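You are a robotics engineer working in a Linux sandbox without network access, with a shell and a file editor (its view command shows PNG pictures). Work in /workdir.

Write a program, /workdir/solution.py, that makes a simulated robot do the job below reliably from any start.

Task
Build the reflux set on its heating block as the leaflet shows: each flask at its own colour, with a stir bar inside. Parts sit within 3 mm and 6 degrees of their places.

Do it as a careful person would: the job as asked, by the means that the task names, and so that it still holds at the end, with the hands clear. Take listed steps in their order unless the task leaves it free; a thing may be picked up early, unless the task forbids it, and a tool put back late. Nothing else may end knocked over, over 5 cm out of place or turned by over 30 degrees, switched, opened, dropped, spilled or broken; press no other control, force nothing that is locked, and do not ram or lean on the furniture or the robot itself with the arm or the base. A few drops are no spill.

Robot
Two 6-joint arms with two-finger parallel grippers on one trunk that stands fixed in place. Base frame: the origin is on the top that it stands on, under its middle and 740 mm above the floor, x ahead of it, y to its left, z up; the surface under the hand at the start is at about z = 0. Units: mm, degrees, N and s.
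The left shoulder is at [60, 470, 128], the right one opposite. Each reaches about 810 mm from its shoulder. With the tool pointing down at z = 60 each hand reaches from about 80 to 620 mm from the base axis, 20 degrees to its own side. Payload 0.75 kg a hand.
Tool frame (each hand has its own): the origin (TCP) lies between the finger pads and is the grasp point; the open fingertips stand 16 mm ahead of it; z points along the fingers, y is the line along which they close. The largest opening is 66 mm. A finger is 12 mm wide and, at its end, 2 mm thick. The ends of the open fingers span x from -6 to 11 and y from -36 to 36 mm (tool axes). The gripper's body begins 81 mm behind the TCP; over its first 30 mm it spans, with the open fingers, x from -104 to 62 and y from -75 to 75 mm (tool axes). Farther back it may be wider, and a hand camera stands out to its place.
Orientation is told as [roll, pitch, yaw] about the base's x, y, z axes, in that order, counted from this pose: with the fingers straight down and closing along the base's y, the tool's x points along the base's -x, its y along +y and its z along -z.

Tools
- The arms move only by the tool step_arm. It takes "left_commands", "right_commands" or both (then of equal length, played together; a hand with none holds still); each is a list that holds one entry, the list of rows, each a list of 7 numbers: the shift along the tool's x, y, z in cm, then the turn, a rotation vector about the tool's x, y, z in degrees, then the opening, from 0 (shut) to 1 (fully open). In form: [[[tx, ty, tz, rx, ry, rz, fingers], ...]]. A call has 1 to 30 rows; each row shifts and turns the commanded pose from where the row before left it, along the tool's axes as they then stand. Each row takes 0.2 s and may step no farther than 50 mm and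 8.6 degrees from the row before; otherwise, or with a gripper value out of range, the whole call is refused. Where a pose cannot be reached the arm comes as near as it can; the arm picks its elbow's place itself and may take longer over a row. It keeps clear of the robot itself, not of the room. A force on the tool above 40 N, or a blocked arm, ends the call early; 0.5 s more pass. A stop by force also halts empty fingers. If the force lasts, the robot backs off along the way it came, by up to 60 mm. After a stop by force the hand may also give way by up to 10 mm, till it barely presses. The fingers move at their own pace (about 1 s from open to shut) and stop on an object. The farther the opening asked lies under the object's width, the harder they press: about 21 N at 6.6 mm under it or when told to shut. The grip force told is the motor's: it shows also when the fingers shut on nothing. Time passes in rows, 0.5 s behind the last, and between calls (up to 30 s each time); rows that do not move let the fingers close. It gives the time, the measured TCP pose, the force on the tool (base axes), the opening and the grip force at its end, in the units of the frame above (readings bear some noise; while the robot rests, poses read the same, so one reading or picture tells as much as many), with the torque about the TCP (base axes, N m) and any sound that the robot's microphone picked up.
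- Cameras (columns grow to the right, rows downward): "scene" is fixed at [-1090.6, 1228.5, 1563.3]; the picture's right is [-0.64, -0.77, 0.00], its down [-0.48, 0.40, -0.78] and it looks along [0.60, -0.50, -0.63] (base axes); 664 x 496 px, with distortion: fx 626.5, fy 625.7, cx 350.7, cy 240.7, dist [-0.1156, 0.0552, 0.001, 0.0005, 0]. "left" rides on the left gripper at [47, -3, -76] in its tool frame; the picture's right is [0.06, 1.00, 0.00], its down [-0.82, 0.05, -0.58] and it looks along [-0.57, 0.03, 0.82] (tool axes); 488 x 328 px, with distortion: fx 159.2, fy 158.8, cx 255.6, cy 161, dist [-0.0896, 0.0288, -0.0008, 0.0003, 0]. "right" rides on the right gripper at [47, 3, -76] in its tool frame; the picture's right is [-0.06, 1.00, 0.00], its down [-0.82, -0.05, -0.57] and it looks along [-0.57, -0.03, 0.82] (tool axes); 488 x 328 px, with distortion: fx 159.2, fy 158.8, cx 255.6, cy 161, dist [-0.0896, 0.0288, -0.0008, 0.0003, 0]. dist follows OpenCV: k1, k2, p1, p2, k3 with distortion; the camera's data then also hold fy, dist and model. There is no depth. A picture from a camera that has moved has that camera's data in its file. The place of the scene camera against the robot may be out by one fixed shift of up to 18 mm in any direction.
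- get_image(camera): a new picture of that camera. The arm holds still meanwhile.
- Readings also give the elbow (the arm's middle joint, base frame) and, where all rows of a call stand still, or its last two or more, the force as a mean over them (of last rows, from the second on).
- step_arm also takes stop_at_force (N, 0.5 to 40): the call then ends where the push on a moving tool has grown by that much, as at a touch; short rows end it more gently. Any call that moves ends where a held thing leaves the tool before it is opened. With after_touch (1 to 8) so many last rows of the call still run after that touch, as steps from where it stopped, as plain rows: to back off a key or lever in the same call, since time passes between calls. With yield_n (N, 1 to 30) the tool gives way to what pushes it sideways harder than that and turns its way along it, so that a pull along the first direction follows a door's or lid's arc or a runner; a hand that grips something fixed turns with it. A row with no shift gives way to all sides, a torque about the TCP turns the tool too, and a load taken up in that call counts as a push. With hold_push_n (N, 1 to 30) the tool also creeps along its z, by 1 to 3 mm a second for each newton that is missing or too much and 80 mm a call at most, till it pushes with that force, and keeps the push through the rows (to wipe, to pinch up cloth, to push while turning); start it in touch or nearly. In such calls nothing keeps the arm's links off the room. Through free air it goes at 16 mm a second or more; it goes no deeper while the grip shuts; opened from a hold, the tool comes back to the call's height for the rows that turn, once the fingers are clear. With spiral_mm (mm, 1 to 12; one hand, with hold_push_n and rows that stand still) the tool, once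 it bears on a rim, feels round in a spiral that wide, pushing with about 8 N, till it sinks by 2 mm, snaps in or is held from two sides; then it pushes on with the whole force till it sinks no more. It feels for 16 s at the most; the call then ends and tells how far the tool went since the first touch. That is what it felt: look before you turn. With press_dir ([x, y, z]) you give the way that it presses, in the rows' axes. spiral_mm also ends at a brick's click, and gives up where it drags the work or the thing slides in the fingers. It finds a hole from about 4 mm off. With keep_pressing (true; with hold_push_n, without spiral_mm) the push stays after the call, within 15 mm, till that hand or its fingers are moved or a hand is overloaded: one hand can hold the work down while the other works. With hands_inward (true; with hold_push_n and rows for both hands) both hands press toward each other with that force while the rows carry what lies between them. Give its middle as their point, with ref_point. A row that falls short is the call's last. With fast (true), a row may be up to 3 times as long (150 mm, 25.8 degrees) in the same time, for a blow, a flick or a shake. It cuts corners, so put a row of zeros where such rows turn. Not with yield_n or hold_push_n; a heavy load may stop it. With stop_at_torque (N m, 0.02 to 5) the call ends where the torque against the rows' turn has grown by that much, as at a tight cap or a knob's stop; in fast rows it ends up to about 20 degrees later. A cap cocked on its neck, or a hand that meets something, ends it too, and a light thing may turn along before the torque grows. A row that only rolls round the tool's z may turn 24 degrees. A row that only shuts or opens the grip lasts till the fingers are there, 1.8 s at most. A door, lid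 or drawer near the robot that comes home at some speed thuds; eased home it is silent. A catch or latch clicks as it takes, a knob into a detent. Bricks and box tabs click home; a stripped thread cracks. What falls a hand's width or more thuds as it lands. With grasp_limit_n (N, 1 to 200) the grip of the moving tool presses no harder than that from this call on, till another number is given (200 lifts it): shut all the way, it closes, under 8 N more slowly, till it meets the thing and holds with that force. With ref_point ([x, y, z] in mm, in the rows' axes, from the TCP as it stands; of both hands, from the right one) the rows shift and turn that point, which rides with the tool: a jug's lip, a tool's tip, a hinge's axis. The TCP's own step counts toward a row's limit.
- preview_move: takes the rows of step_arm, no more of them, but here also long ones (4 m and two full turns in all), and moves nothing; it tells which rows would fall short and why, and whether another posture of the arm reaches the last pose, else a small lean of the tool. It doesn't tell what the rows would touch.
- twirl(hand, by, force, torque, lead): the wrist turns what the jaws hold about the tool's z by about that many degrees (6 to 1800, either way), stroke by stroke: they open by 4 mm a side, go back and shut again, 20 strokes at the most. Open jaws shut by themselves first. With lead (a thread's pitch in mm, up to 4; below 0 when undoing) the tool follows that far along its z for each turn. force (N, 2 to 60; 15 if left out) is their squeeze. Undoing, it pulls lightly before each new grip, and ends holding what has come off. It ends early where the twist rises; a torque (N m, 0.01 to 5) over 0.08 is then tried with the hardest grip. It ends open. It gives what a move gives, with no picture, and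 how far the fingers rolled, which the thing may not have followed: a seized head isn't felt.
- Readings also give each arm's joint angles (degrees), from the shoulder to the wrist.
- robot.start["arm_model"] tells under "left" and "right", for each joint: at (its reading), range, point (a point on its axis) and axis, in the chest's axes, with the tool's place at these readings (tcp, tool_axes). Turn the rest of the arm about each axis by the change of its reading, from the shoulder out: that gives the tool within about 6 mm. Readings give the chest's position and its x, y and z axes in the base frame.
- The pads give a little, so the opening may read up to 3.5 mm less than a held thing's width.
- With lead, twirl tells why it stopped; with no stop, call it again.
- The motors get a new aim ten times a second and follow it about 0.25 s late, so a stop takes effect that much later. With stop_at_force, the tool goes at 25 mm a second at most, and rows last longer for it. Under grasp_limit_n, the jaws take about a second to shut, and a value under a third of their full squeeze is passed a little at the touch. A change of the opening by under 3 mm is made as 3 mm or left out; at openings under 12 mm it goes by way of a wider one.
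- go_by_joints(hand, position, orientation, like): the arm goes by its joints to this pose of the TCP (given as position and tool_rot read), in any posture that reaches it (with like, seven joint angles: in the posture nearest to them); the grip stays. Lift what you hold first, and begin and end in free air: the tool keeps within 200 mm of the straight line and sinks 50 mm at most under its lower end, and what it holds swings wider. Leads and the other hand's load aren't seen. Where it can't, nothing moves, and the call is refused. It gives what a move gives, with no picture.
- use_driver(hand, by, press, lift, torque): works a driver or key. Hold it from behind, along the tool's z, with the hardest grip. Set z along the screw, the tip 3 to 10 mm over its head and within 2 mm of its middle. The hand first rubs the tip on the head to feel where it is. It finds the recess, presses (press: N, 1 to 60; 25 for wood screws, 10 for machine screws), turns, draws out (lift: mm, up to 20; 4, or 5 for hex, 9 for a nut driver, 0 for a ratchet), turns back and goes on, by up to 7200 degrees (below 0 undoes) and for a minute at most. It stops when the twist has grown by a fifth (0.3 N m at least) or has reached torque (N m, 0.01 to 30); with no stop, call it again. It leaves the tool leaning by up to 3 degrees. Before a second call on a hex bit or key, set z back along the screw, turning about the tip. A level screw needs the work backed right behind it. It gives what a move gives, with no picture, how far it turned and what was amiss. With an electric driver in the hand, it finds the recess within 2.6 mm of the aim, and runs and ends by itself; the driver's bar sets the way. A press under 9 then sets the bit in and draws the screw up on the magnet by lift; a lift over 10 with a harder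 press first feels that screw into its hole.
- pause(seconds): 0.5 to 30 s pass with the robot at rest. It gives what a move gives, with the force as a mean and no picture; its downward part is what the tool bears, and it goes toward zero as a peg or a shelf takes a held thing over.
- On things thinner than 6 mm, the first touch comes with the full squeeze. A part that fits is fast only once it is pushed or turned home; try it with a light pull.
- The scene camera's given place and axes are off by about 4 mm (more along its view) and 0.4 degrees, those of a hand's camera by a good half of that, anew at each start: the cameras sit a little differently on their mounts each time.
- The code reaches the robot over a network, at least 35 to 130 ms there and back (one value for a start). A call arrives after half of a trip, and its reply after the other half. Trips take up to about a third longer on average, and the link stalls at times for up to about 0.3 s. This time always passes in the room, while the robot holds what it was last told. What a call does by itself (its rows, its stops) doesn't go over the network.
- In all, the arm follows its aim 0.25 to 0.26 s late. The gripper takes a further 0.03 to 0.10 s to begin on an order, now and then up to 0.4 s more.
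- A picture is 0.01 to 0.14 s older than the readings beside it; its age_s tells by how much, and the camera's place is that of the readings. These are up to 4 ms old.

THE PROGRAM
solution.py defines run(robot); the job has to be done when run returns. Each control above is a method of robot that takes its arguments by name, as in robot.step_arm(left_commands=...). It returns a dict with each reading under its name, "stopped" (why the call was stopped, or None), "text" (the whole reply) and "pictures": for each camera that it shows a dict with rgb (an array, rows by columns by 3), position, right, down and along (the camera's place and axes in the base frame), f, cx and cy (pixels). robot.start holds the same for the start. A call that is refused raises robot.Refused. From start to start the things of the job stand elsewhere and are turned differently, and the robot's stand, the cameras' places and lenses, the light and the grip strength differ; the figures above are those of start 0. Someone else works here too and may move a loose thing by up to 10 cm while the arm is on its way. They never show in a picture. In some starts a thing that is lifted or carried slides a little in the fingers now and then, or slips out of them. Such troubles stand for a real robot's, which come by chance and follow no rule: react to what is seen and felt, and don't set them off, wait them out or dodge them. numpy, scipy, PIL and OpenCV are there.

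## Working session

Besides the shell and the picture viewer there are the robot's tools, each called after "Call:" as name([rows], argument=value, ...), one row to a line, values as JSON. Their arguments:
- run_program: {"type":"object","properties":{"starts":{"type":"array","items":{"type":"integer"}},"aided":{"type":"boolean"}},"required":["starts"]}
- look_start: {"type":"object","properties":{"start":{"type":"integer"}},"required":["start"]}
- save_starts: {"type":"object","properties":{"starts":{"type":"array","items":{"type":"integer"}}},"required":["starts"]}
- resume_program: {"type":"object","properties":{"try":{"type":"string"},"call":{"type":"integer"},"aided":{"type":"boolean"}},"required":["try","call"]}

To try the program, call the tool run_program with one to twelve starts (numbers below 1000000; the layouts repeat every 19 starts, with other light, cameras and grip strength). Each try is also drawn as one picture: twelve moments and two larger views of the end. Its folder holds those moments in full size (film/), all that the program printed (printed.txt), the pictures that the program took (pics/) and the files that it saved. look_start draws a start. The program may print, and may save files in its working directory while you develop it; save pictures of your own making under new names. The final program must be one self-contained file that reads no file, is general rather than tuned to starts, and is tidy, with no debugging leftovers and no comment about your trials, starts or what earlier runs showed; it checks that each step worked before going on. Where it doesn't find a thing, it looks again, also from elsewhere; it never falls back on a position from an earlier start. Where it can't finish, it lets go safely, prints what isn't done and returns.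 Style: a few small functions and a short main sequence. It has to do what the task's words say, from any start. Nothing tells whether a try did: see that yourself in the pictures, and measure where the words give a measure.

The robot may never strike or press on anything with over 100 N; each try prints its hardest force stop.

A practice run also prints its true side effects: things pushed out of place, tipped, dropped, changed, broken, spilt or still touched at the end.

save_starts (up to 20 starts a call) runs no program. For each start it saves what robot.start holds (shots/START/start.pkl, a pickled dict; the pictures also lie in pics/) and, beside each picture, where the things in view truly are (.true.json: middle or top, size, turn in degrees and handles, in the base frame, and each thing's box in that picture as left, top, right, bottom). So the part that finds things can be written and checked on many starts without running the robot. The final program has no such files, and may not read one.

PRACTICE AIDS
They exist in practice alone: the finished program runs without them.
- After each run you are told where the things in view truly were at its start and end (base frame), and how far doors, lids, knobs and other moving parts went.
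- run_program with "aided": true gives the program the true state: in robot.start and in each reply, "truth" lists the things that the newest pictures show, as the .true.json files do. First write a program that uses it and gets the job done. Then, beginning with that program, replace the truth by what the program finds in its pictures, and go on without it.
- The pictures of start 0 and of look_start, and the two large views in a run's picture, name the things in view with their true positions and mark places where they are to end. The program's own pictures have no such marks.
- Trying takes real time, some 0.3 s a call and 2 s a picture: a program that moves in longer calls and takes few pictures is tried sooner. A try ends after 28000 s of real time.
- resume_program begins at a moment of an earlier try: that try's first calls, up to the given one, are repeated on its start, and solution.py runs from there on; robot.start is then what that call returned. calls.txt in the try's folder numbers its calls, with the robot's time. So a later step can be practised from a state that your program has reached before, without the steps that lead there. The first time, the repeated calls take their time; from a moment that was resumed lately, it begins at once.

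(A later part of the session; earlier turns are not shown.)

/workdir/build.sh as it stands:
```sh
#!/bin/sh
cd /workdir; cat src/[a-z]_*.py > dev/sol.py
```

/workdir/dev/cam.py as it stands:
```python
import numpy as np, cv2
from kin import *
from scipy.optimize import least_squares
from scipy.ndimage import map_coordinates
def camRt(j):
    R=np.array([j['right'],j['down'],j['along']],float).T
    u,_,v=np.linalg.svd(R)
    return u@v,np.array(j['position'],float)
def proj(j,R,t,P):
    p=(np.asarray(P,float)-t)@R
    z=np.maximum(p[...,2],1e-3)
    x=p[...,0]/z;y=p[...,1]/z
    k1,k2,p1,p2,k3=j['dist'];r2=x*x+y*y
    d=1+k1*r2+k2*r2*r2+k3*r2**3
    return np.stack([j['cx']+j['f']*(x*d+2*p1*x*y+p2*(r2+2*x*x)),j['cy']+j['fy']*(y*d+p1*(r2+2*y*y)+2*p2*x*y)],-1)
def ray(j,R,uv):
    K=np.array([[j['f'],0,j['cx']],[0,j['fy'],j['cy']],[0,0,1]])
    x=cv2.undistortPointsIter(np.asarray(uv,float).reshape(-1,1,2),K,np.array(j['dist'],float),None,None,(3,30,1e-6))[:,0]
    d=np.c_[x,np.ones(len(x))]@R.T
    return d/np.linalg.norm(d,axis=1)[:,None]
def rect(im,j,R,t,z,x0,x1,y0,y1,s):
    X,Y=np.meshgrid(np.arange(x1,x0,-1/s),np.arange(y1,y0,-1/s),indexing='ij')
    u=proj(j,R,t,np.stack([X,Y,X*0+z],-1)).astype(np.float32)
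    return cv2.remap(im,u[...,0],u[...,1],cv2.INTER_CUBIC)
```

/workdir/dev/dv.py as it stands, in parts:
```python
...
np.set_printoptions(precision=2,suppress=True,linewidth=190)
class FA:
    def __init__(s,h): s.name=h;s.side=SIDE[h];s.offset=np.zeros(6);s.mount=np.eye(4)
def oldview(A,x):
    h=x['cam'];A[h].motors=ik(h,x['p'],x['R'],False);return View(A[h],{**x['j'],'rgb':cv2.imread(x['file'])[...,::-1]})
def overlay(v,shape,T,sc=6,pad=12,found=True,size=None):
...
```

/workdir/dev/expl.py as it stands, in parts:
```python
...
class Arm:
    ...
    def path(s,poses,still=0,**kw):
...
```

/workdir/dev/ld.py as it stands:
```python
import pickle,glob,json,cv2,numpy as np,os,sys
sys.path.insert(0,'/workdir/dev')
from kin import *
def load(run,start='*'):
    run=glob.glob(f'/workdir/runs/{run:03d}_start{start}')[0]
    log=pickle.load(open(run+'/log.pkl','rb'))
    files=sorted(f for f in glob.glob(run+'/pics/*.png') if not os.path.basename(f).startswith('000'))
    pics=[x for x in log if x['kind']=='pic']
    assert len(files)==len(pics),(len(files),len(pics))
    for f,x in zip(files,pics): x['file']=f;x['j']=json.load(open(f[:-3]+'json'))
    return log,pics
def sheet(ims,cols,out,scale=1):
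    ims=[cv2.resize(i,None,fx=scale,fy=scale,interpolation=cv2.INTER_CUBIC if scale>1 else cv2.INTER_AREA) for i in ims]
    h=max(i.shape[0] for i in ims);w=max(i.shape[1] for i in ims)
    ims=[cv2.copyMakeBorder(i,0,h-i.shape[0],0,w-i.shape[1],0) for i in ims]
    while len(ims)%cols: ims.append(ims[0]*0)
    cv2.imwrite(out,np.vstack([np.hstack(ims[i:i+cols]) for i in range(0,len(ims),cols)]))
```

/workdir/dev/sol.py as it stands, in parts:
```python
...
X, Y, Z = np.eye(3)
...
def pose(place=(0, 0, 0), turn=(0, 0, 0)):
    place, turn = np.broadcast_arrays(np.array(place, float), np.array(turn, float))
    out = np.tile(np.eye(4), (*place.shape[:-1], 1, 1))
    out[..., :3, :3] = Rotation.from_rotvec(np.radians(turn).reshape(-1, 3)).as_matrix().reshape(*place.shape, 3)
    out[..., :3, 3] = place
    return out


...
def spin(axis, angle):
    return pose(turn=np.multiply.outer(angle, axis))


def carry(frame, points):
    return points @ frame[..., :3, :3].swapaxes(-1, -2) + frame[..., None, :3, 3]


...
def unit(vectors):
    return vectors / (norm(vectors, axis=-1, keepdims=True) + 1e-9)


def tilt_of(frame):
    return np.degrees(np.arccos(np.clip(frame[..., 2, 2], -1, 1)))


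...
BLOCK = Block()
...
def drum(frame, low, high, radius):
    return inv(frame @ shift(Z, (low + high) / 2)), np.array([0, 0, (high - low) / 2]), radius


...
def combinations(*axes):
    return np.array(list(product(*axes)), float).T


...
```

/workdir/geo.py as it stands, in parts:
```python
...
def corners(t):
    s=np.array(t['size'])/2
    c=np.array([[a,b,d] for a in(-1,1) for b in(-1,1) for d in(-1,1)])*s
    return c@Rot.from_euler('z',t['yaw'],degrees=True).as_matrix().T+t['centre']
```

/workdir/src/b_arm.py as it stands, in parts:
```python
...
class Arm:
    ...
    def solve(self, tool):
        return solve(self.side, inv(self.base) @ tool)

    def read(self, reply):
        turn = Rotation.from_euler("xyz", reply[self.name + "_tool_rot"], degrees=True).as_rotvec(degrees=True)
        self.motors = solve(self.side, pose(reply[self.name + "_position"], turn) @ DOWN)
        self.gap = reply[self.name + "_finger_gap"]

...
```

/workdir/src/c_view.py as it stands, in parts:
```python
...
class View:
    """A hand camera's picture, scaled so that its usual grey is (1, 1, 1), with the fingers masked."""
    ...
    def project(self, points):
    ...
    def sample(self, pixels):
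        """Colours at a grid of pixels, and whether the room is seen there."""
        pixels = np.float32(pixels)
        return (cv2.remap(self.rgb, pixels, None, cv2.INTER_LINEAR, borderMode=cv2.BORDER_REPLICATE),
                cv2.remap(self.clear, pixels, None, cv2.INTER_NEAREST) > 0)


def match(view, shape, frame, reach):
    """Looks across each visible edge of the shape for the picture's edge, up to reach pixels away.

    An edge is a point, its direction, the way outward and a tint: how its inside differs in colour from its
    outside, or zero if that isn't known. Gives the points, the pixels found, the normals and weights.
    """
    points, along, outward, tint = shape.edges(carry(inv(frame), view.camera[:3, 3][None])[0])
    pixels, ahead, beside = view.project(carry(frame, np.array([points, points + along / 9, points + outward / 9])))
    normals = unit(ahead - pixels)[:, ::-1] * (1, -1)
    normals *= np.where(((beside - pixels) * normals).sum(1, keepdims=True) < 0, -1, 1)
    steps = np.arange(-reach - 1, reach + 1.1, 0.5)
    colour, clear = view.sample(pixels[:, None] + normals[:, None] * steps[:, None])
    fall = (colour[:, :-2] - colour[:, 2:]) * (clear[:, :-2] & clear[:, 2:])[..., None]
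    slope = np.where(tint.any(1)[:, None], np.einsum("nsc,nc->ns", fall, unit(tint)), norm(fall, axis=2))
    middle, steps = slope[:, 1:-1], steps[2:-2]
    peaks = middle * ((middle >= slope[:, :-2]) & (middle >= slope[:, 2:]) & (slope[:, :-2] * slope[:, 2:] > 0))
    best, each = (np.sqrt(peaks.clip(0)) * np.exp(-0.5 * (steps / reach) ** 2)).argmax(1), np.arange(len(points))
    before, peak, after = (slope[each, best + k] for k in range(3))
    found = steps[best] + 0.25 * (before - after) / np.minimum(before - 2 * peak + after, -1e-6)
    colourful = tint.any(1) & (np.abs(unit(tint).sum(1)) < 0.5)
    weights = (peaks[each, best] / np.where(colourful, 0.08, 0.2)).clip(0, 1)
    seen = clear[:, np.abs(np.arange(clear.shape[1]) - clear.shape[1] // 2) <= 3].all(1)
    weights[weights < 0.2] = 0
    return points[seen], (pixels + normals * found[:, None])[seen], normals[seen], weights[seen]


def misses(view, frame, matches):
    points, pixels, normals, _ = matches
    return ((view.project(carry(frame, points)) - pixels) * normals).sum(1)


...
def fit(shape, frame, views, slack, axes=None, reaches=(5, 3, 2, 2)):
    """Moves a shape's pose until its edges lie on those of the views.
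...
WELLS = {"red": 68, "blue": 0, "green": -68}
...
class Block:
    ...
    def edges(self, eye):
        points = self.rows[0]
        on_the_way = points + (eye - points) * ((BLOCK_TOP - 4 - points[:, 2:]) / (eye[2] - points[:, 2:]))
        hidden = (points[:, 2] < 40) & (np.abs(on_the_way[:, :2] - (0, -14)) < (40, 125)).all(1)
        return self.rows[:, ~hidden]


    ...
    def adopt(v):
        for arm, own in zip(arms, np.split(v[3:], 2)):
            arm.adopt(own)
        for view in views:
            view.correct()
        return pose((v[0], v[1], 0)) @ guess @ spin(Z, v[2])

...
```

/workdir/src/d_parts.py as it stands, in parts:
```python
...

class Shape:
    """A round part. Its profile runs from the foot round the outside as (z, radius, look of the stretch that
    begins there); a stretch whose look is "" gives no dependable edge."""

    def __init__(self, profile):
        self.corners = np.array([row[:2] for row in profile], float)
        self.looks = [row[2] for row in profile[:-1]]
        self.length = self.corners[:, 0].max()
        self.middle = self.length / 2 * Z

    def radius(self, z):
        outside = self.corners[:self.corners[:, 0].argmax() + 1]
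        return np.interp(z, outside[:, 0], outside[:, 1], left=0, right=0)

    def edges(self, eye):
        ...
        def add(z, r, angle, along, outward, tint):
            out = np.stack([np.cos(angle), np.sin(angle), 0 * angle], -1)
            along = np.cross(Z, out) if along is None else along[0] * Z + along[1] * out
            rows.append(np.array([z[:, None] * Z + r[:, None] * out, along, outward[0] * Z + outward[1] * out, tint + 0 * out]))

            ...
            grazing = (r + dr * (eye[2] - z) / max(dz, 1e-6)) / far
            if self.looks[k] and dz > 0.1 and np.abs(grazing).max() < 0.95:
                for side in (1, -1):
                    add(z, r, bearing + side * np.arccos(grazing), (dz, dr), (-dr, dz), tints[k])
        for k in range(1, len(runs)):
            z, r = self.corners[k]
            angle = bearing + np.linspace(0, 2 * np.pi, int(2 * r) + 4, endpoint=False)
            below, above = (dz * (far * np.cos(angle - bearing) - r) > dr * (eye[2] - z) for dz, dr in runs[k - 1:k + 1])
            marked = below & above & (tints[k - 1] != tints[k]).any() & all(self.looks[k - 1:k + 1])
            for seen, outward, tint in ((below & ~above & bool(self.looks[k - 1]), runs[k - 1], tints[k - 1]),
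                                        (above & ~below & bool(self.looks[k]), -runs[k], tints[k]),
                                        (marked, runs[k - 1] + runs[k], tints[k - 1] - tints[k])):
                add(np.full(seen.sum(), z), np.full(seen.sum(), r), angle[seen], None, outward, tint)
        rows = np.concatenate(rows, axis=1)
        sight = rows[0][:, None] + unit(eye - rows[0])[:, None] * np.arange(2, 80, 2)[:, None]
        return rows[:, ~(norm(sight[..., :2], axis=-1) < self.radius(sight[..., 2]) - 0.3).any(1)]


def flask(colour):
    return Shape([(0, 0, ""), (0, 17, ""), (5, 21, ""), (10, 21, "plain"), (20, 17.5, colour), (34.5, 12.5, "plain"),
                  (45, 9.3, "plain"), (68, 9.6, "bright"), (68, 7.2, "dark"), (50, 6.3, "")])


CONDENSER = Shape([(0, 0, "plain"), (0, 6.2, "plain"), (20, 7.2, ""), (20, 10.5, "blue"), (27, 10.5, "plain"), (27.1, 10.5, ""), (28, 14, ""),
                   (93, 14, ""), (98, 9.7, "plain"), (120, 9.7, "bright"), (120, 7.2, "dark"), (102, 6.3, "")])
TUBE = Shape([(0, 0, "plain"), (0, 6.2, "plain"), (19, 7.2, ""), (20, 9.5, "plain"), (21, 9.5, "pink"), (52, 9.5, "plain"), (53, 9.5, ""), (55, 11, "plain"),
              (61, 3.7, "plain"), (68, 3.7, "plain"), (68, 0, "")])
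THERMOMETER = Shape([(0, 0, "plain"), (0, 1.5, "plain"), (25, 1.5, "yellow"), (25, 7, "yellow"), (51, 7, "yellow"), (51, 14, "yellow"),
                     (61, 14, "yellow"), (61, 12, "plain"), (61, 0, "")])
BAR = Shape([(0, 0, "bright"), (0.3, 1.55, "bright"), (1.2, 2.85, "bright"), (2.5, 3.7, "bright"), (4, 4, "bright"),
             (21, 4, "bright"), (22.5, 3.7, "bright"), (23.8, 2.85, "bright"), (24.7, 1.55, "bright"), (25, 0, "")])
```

```bash
cd /workdir/src; python3 - <<'E'
s=open('d_parts.py').read()
s=s[:s.index('def flask(')]
s=s.replace('''class Shape:
    """A round part. Its profile runs from the foot round the outside as (z, radius, look of the stretch that
    begins there); a stretch whose look is "" gives no dependable edge."""

    def __init__(self, profile):
        self.corners''','''class Kind:
    """A kind of round part, with its z axis up as it stands when built in.

    profile: from the foot round the outside, as (z, radius, look of the stretch that begins there); a stretch
        whose look is "" gives no dependable edge
    bulk: drums (from z, to z, radius) that hold it
    stances: ways it can rest, as (tilt, height of its foot, look and z of the spot by which it is then noticed)
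    hold: z and width of the place to grip; leans: angles between the fingers and its axis, the best first
    """

    def __init__(self, name, profile, bulk, stances, hold, leans):
        self.name, self.bulk, self.stances, (self.hold, self.width), self.leans = name, bulk, stances, hold, leans
        self.balls = np.array([(0, 0, z, min(r, (high - low) / 2 + 3)) for low, high, r in bulk
                               for z in np.linspace(low + min(r, (high - low) / 2), high - min(r, (high - low) / 2), 4)])
        self.corners''')
s+='''def flask(colour):
    return Kind(colour + " flask",
                [(0, 0, ""), (0, 17, ""), (5, 21, ""), (10, 21, ""), (20, 17.5, colour), (35, 12.5, "plain"),
                 (45, 9.3, "plain"), (68, 9.6, "bright"), (68, 7.0, "dark"), (50, 6.3, "")],
                [(0, 24, 21), (24, 42, 16), (42, 68, 10)], [(0, 0, colour, 27), (100.6, 21.9, colour, 27)],
                (59, 19), (40, 30, 50, 20, 60, 70))


FLASKS = {colour: flask(colour) for colour in WELLS}
BAR = Kind("stir bar",
           [(0, 0, "bright"), (0.3, 1.55, "bright"), (1.2, 2.85, "bright"), (2.5, 3.7, "bright"), (4, 4, "bright"),
            (21, 4, "bright"), (22.5, 3.7, "bright"), (23.8, 2.85, "bright"), (24.7, 1.55, "bright"), (25, 0, "")],
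           [(0, 25, 4)], [(90, 4, "bright", 12.5), (0, 5.5, "bright", 19)], (16, 8), (65, 70, 60, 75, 50, 40))
THERMOMETER = Kind("thermometer",
                   [(0, 0, "plain"), (0, 1.5, "plain"), (25, 1.5, "yellow"), (25, 7, "yellow"), (50, 7, "yellow"),
                    (50, 14, "yellow"), (61, 14, "yellow"), (61, 12, "plain"), (61, 0, "")],
                   [(0, 25, 2), (25, 50, 7), (50, 61, 14)], [(76, 1.5, "yellow", 48), (0, 8.5, "yellow", 50)],
                   (55.5, 28), (55, 45, 65, 35, 75))
CONDENSER = Kind("condenser",
                 [(0, 0, "plain"), (0, 6.2, "plain"), (20, 7.2, ""), (20, 10.5, "blue"), (27, 10.5, "plain"), (27.1, 10.5, ""),
                  (28, 14, ""), (93, 14, ""), (98, 9.7, "plain"), (120, 9.7, "bright"), (120, 7.0, "dark"), (102, 6.3, "")],
                 [(0, 20, 7.5), (20, 98, 14), (98, 120, 10)], [(0, 10, "dark", 120), (90, 14, "blue", 23.5)],
                 (70, 28), (45, 55, 35, 65, 25, 75))
TUBE = Kind("guard tube",
            [(0, 0, "plain"), (0, 6.2, "plain"), (19, 7.2, ""), (21, 9.5, "pink"), (52, 9.5, "plain"), (53, 9.5, ""),
             (55, 11, ""), (61, 3.7, "plain"), (68, 3.7, "plain"), (68, 0, "")],
            [(0, 19, 7.5), (19, 60, 11), (60, 68, 4)], [(0, 0, "pink", 36), (90, 11, "pink", 36), (45, 4.5, "pink", 36)],
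            (40, 22), (55, 45, 65, 35, 75))


class Part:
    def __init__(self, kind, frame):
        self.kind, self.frame = kind, frame

    @property
    def middle(self):
        return self.frame[:3, 3] + self.frame[:3, 2] * self.kind.length / 2

    def solids(self):
        return [drum(self.frame, *size) for size in self.kind.bulk]


def contrast(kind, frame, views, shifts, blur):
    """How well the views show the kind's edges at a pose, for each shift of it; blur is the leeway in mm."""
    total, count = np.zeros(len(shifts)), np.zeros(len(shifts))
    for view in views:
        points, along, outward, tint = kind.edges(carry(inv(frame), view.camera[:3, 3][None])[0])[:, ::2]
        points, along, outward = carry(frame, points), along @ frame[:3, :3].T, outward @ frame[:3, :3].T
        sight = points - view.camera[:3, 3]
        across = unit(np.cross(sight, along)) * np.maximum(blur, norm(sight, axis=1, keepdims=True) / 130)
        across *= np.where((across * outward).sum(1, keepdims=True) < 0, -1, 1)
        (inner, clear), (outer, also) = (view.sample(view.project(shifts[:, None] + points + way)) for way in (-across, across))
        fall = (inner - outer) / (inner + outer + 0.4).mean(2, keepdims=True)
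        strength = np.where(tint.any(1), (fall * unit(tint)).sum(2) / np.where(is_colour(tint), 0.05, 0.15), norm(fall, axis=2) / 0.4)
        total += (np.tanh(strength) * (clear & also)).sum(1)
        count += (clear & also).sum(1)
    return total / (count + 15)


def stance_slack(frame):
    """How far a resting part's pose may be from its stance."""
    tilt = tilt_of(frame)
    return (8, 8, 2, 0.7, 0.7, 0.1) if tilt < 10 else (8, 8, 2, 1, 1, 8) if tilt > 70 else (8, 8, 4, 6, 6, 8)


def lock_on(kind, stance, spot, views, within=8):
    """The best fitting pose of a part that rests in a stance with its spot near a point, and the share of edges found."""
    tilt, foot, _, z = stance
    step = max(2, within / 4)
    shifts = combinations(*2 * [np.arange(-within, within + 0.1, step)], [0]).T
    tries = []
    for heading in range(0, 1 if tilt == 0 else 180 if kind is BAR else 360, 15):
        frame = pose(foot * Z) @ spin(Z, heading) @ spin(Y, tilt)
        frame = pose((spot - carry(frame, z * Z[None])[0]) * (1, 1, 0)) @ frame
        scores = contrast(kind, frame, views, shifts, 0.8 * step)
        tries.append((scores.max(), pose(shifts[scores.argmax()]) @ frame))
    frame = max(tries, key=lambda pair: pair[0])[1]
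    return fit(kind, frame, views, stance_slack(frame))
'''
open('d_parts.py','w').write(s)
s=open('c_view.py').read()
s=s.replace("""    colourful = tint.any(1) & (np.abs(unit(tint).sum(1)) < 0.5)
    weights = (peaks[each, best] / np.where(colourful, 0.08, 0.2)).clip(0, 1)""","""    weights = (peaks[each, best] / np.where(is_colour(tint), 0.05, 0.15)).clip(0, 1)""")
s=s.replace('''def match(view''','''def is_colour(tint):
    return np.abs(tint).max(1) > 0.5


def match(view''')
open('c_view.py','w').write(s)
E
../build.sh; cd ../dev; python3 - <<'E'
s=open('dv.py').read()
s=s.replace('''class FA:
    def __init__(s,h): s.name=h;s.side=SIDE[h];s.offset=np.zeros(6);s.mount=np.eye(4)
''','''class FA(Arm):
    def __init__(s,h,e=None): s.name=h;s.side=SIDE[h];s.adopt(np.zeros(17) if e is None else e);s.load=None
def newrun(run,start='*',cal=True):
    d=glob.glob(f'/workdir/runs/{run:03d}_start{start}')[0];L=pickle.load(open(d+'/log.pkl','rb'))
    files=sorted((f for f in glob.glob(d+'/pics/*.png') if not os.path.basename(f).startswith('000')),key=lambda f:int(os.path.basename(f).split('_')[0]))
    A={h:FA(h,L['cal_'+h] if cal else None) for h in SIDE};L['arms']=A;L['dir']=d
    def view(i):
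        x=L['views'][i];a=A[x['h']];a.motors=x['motors'];a.gap=x['gap'];v=View(a,{**x['j'],'rgb':cv2.imread(files[i])[...,::-1]});v.n=i;v.file=files[i];v.x=x;return v
    L['view']=view
    return L
def raw(v,sc=1): 
    im=cv2.resize(cv2.imread(v.file)[::-1,::-1],None,fx=sc,fy=sc,interpolation=cv2.INTER_AREA if sc<1 else cv2.INTER_CUBIC);cv2.putText(im,str(v.n),(4,16),0,.6,(0,255,255),1);return im
''')
open('dv.py','w').write(s)
E
cat > t.py <<'E'
from dv import *
A=newrun(8,3)['arms']
log,pics=load(7);V=[oldview(A,x) for x in pics]
ims=[]
for sh,c,idx in[(FLASKS['blue'],(375,370,0),range(10,14)),(TUBE,(352,-327,0),range(16,20)),(CONDENSER,(362,-244,10),range(21,25)),(THERMOMETER,(215,-103,9),(25,26)),(BAR,(202,231,4),(14,15))]:
    t=time.time();T2,q=lock_on(sh,sh.stances[0],np.array(c),[V[i] for i in idx],10);print(Part(sh,T2).middle,T2[:3,2],q,time.time()-t)
    ims+=[overlay(V[i],sh,T2,size=400) for i in idx]
sheet(ims[:12],4,'../v/a.png')
E
rm -f ../v/*; python3 t.py
```

```text
[378.96 364.1   34.15] [-0.02  0.    1.  ] 0.5994318181818182 0.07814884185791016
[ 348.68 -332.56   32.97] [-0.01 -0.    1.  ] 0.6357142857142857 0.07532787322998047
[ 358.78 -250.76   69.4 ] [-0. -0.  1.] 0.5475285171102662 0.08471322059631348
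[ 196.18 -107.08    9.27] [0.67 0.7  0.24] 0.14432989690721648 0.2035818099975586
[204.83 226.49   2.95] [-0.41  0.91 -0.  ] 0.8970588235294118 0.09321880340576172
```

View /workdir/v/a.png

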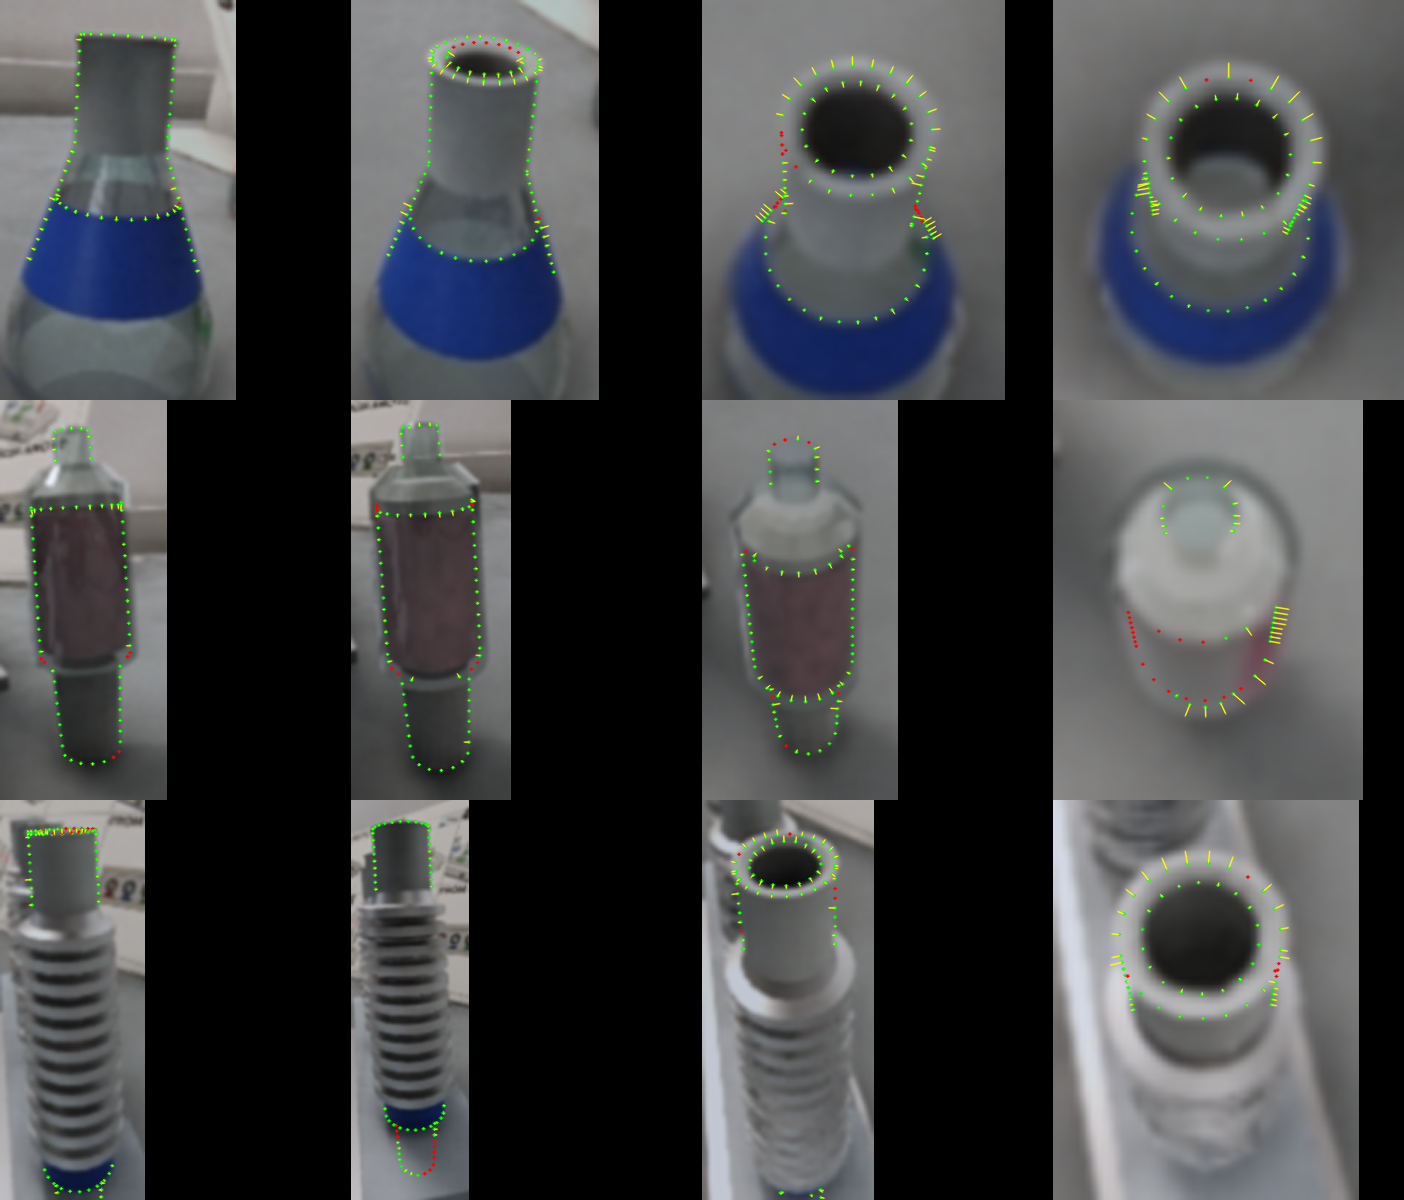

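```bash
cd /workdir/src; python3 - <<'E'
s=open('d_parts.py').read()
s=s.replace(" & all(self.looks[k - 1:k + 1])","")
s=s.replace('(45, 9.3, "plain"), (68, 9.6, "bright"), (68, 7.0, "dark")','(45, 9.3, "plain"), (66.5, 9.4, ""), (68, 10.2, "bright"), (68, 6.7, "dark")')
s=s.replace('(120, 9.7, "bright"), (120, 7.0, "dark")','(118.5, 9.6, ""), (120, 10.2, "bright"), (120, 6.7, "dark")')
s=s.replace('(20, 10.5, "blue"), (27, 10.5, "plain"), (27.1, 10.5, ""),','(20, 10.5, "blue"), (27, 10.5, ""),')
s=s.replace('(52, 9.5, "plain"), (53, 9.5, ""),','(52, 9.5, ""), (53, 9.5, ""),')
open('d_parts.py','w').write(s)
E
../build.sh; cd ../dev; cat > tune.py <<'E'
from dv import *
def tune(kinds,groups,rounds=4,sig=.7):
    "groups: [kind,frame,views,slack]; a view may carry .rel (frame offset for in-hand views)"
    K=kinds[0];n=len(K.corners);c0=K.corners.copy()
    for it in range(rounds):
        H=np.eye(2*n)/sig**2;g=H@(K.corners-c0).ravel();sh=[];cnt=np.zeros(n)
        for G in groups:
            k,T,V,slack=G;T,q=fit(k,T,V,slack,reaches=(2,2));G[1]=T;sh.append(q);A=[];B=[];R=[];W=[]
            ax=pose(carry(T,k.middle[None])[0])
            for v in V:
                m=match(v,k,T,2);P=m[0]
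                if len(P)<3: continue
                r=misses(v,T,m);zr=np.c_[P[:,2],np.hypot(P[:,0],P[:,1])];out=unit(P*[1,1,0])
                a,d=k.corners[:-1],np.diff(k.corners,axis=0);t=(((zr[:,None]-a)*d).sum(2)/((d*d).sum(1)+1e-9)).clip(0,1);j=norm(a+t[...,None]*d-zr[:,None],axis=2).argmin(1);t=t[np.arange(len(j)),j]
                dz=(misses(v,T,(P+.01*Z,*m[1:]))-r)/.01;dr=(misses(v,T,(P+.01*out,*m[1:]))-r)/.01
                b=np.zeros((len(P),n,2));i=np.arange(len(P))
                for jj,w in((j,1-t),(j+1,t)): b[i,jj,0]+=w*dz;b[i,jj,1]+=w*dr;np.add.at(cnt,jj,w*m[3])
                A.append(np.array([(misses(v,ax@pose(e[:3],e[3:])@inv(ax)@T,m)-r)/.01 for e in np.eye(6)*.01]).T);B.append(b.reshape(len(P),-1));R.append(r);W.append(m[3]/(1+(r/.6)**2))
            if not A: continue
            A,B,R,W=map(np.concatenate,(A,B,R,W));Haa=A.T*W@A+np.diag(1/np.square(slack));Hab=A.T*W@B
            H+=B.T*W@B-Hab.T@np.linalg.solve(Haa,Hab);g+=B.T@(W*R)-Hab.T@np.linalg.solve(Haa,A.T@(W*R))
        fix=np.c_[(c0[:,0]==0)|(c0[:,0]==K.length),c0[:,1]==0].ravel();H[fix,fix]+=1e6
        c=K.corners-np.linalg.solve(H,g).reshape(n,2)
        for k in kinds: k.corners=c
    print(K.name,'share %.2f'%np.mean(sh),' '.join('(%.1f,%.2f,%s|%d)'%(*c,l,k) for c,l,k in zip(K.corners,K.looks+[''],cnt)))
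E
cat > t.py <<'E'
from tune import *
A=newrun(8,3)['arms']
log,pics=load(7);V=[oldview(A,x) for x in pics]
for sh,c,idx in[(FLASKS['blue'],(375,370,0),range(10,14)),(TUBE,(352,-327,0),range(16,19)),(CONDENSER,(362,-244,10),range(21,25)),(THERMOMETER,(180,-107,9),(25,26)),(BAR,(202,231,4),(14,15))]:
    W=[V[i] for i in idx];T2,q=lock_on(sh,sh.stances[0],np.array(c),W,10);print(Part(sh,T2).middle,T2[:3,2],q)
    tune([sh],[[sh,T2,W,stance_slack(T2)]])
# probe hole
B=newrun(8,3)['block'];ims=[]
from cam import rect
for v in V[27:29]:
    T,q=fit(BLOCK,B,[v],(3,3,3,1,1,1));x,y=np.meshgrid(np.arange(15,-15,-.1),np.arange(-103,-133,-.1),indexing='ij')
    for z in (58,60,62):
        o=np.uint8(np.clip(v.sample(v.project(carry(T,np.stack([x,y,x*0+z],-1))))[0][...,::-1]*110,0,255));o[::50,::3]=(0,0,255);o[::3,::50]=(0,0,255);ims.append(o)
sheet(ims,6,'../v/a.png')
E
rm -f ../v/*; python3 t.py
```

```text
[378.4  364.28  33.94] [ 0.   -0.01  1.  ] 0.5833333333333334
blue flask share 0.80 (0.0,0.00,|0) (0.0,17.00,|0) (5.0,21.00,|0) (10.0,21.00,|0) (20.0,18.29,blue|112) (35.8,12.69,plain|84) (45.2,9.30,plain|40) (66.5,9.73,|45) (68.0,10.58,bright|66) (68.0,7.04,dark|53) (50.0,6.30,|0)
[ 348.8  -332.44   32.98] [-0.01 -0.    1.  ] 0.6694560669456067
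guard tube share 0.79 (0.0,0.00,plain|0) (-0.0,6.32,plain|27) (19.1,7.03,|20) (21.7,9.47,pink|26) (51.6,9.73,|24) (53.0,9.50,|0) (55.0,11.00,|0) (61.0,3.82,plain|8) (68.0,3.86,plain|19) (68.0,0.00,|0)
[ 358.81 -250.73   69.42] [-0.  0.  1.] 0.6221374045801527
condenser share 0.67 (0.0,0.00,plain|0) (0.0,6.38,plain|7) (20.0,7.66,|4) (20.2,10.81,blue|25) (27.0,10.55,|0) (28.0,14.00,|0) (93.0,14.00,|0) (98.0,9.55,plain|26) (118.5,9.84,|33) (120.0,10.66,bright|62) (120.0,7.03,dark|48) (102.0,6.30,|0)
[ 196.04 -107.07    7.3 ] [-0.96 -0.15  0.25] 0.6885964912280702
thermometer share 0.69 (0.0,0.00,plain|0) (-0.0,1.17,plain|27) (25.0,1.35,yellow|14) (25.3,6.70,yellow|36) (50.0,7.02,yellow|11) (49.6,13.44,yellow|15) (61.0,13.98,yellow|22) (61.0,11.96,plain|30) (61.0,0.00,|0)
[204.83 226.49   2.95] [-0.41  0.91 -0.  ] 0.8970588235294118
stir bar share 0.92 (0.0,0.00,bright|0) (0.3,1.55,bright|0) (1.2,2.81,bright|4) (2.5,3.62,bright|10) (4.0,3.85,bright|15) (21.0,3.76,bright|15) (22.5,3.62,bright|6) (23.8,2.89,bright|5) (24.7,1.55,bright|0) (25.0,0.00,|0)
```

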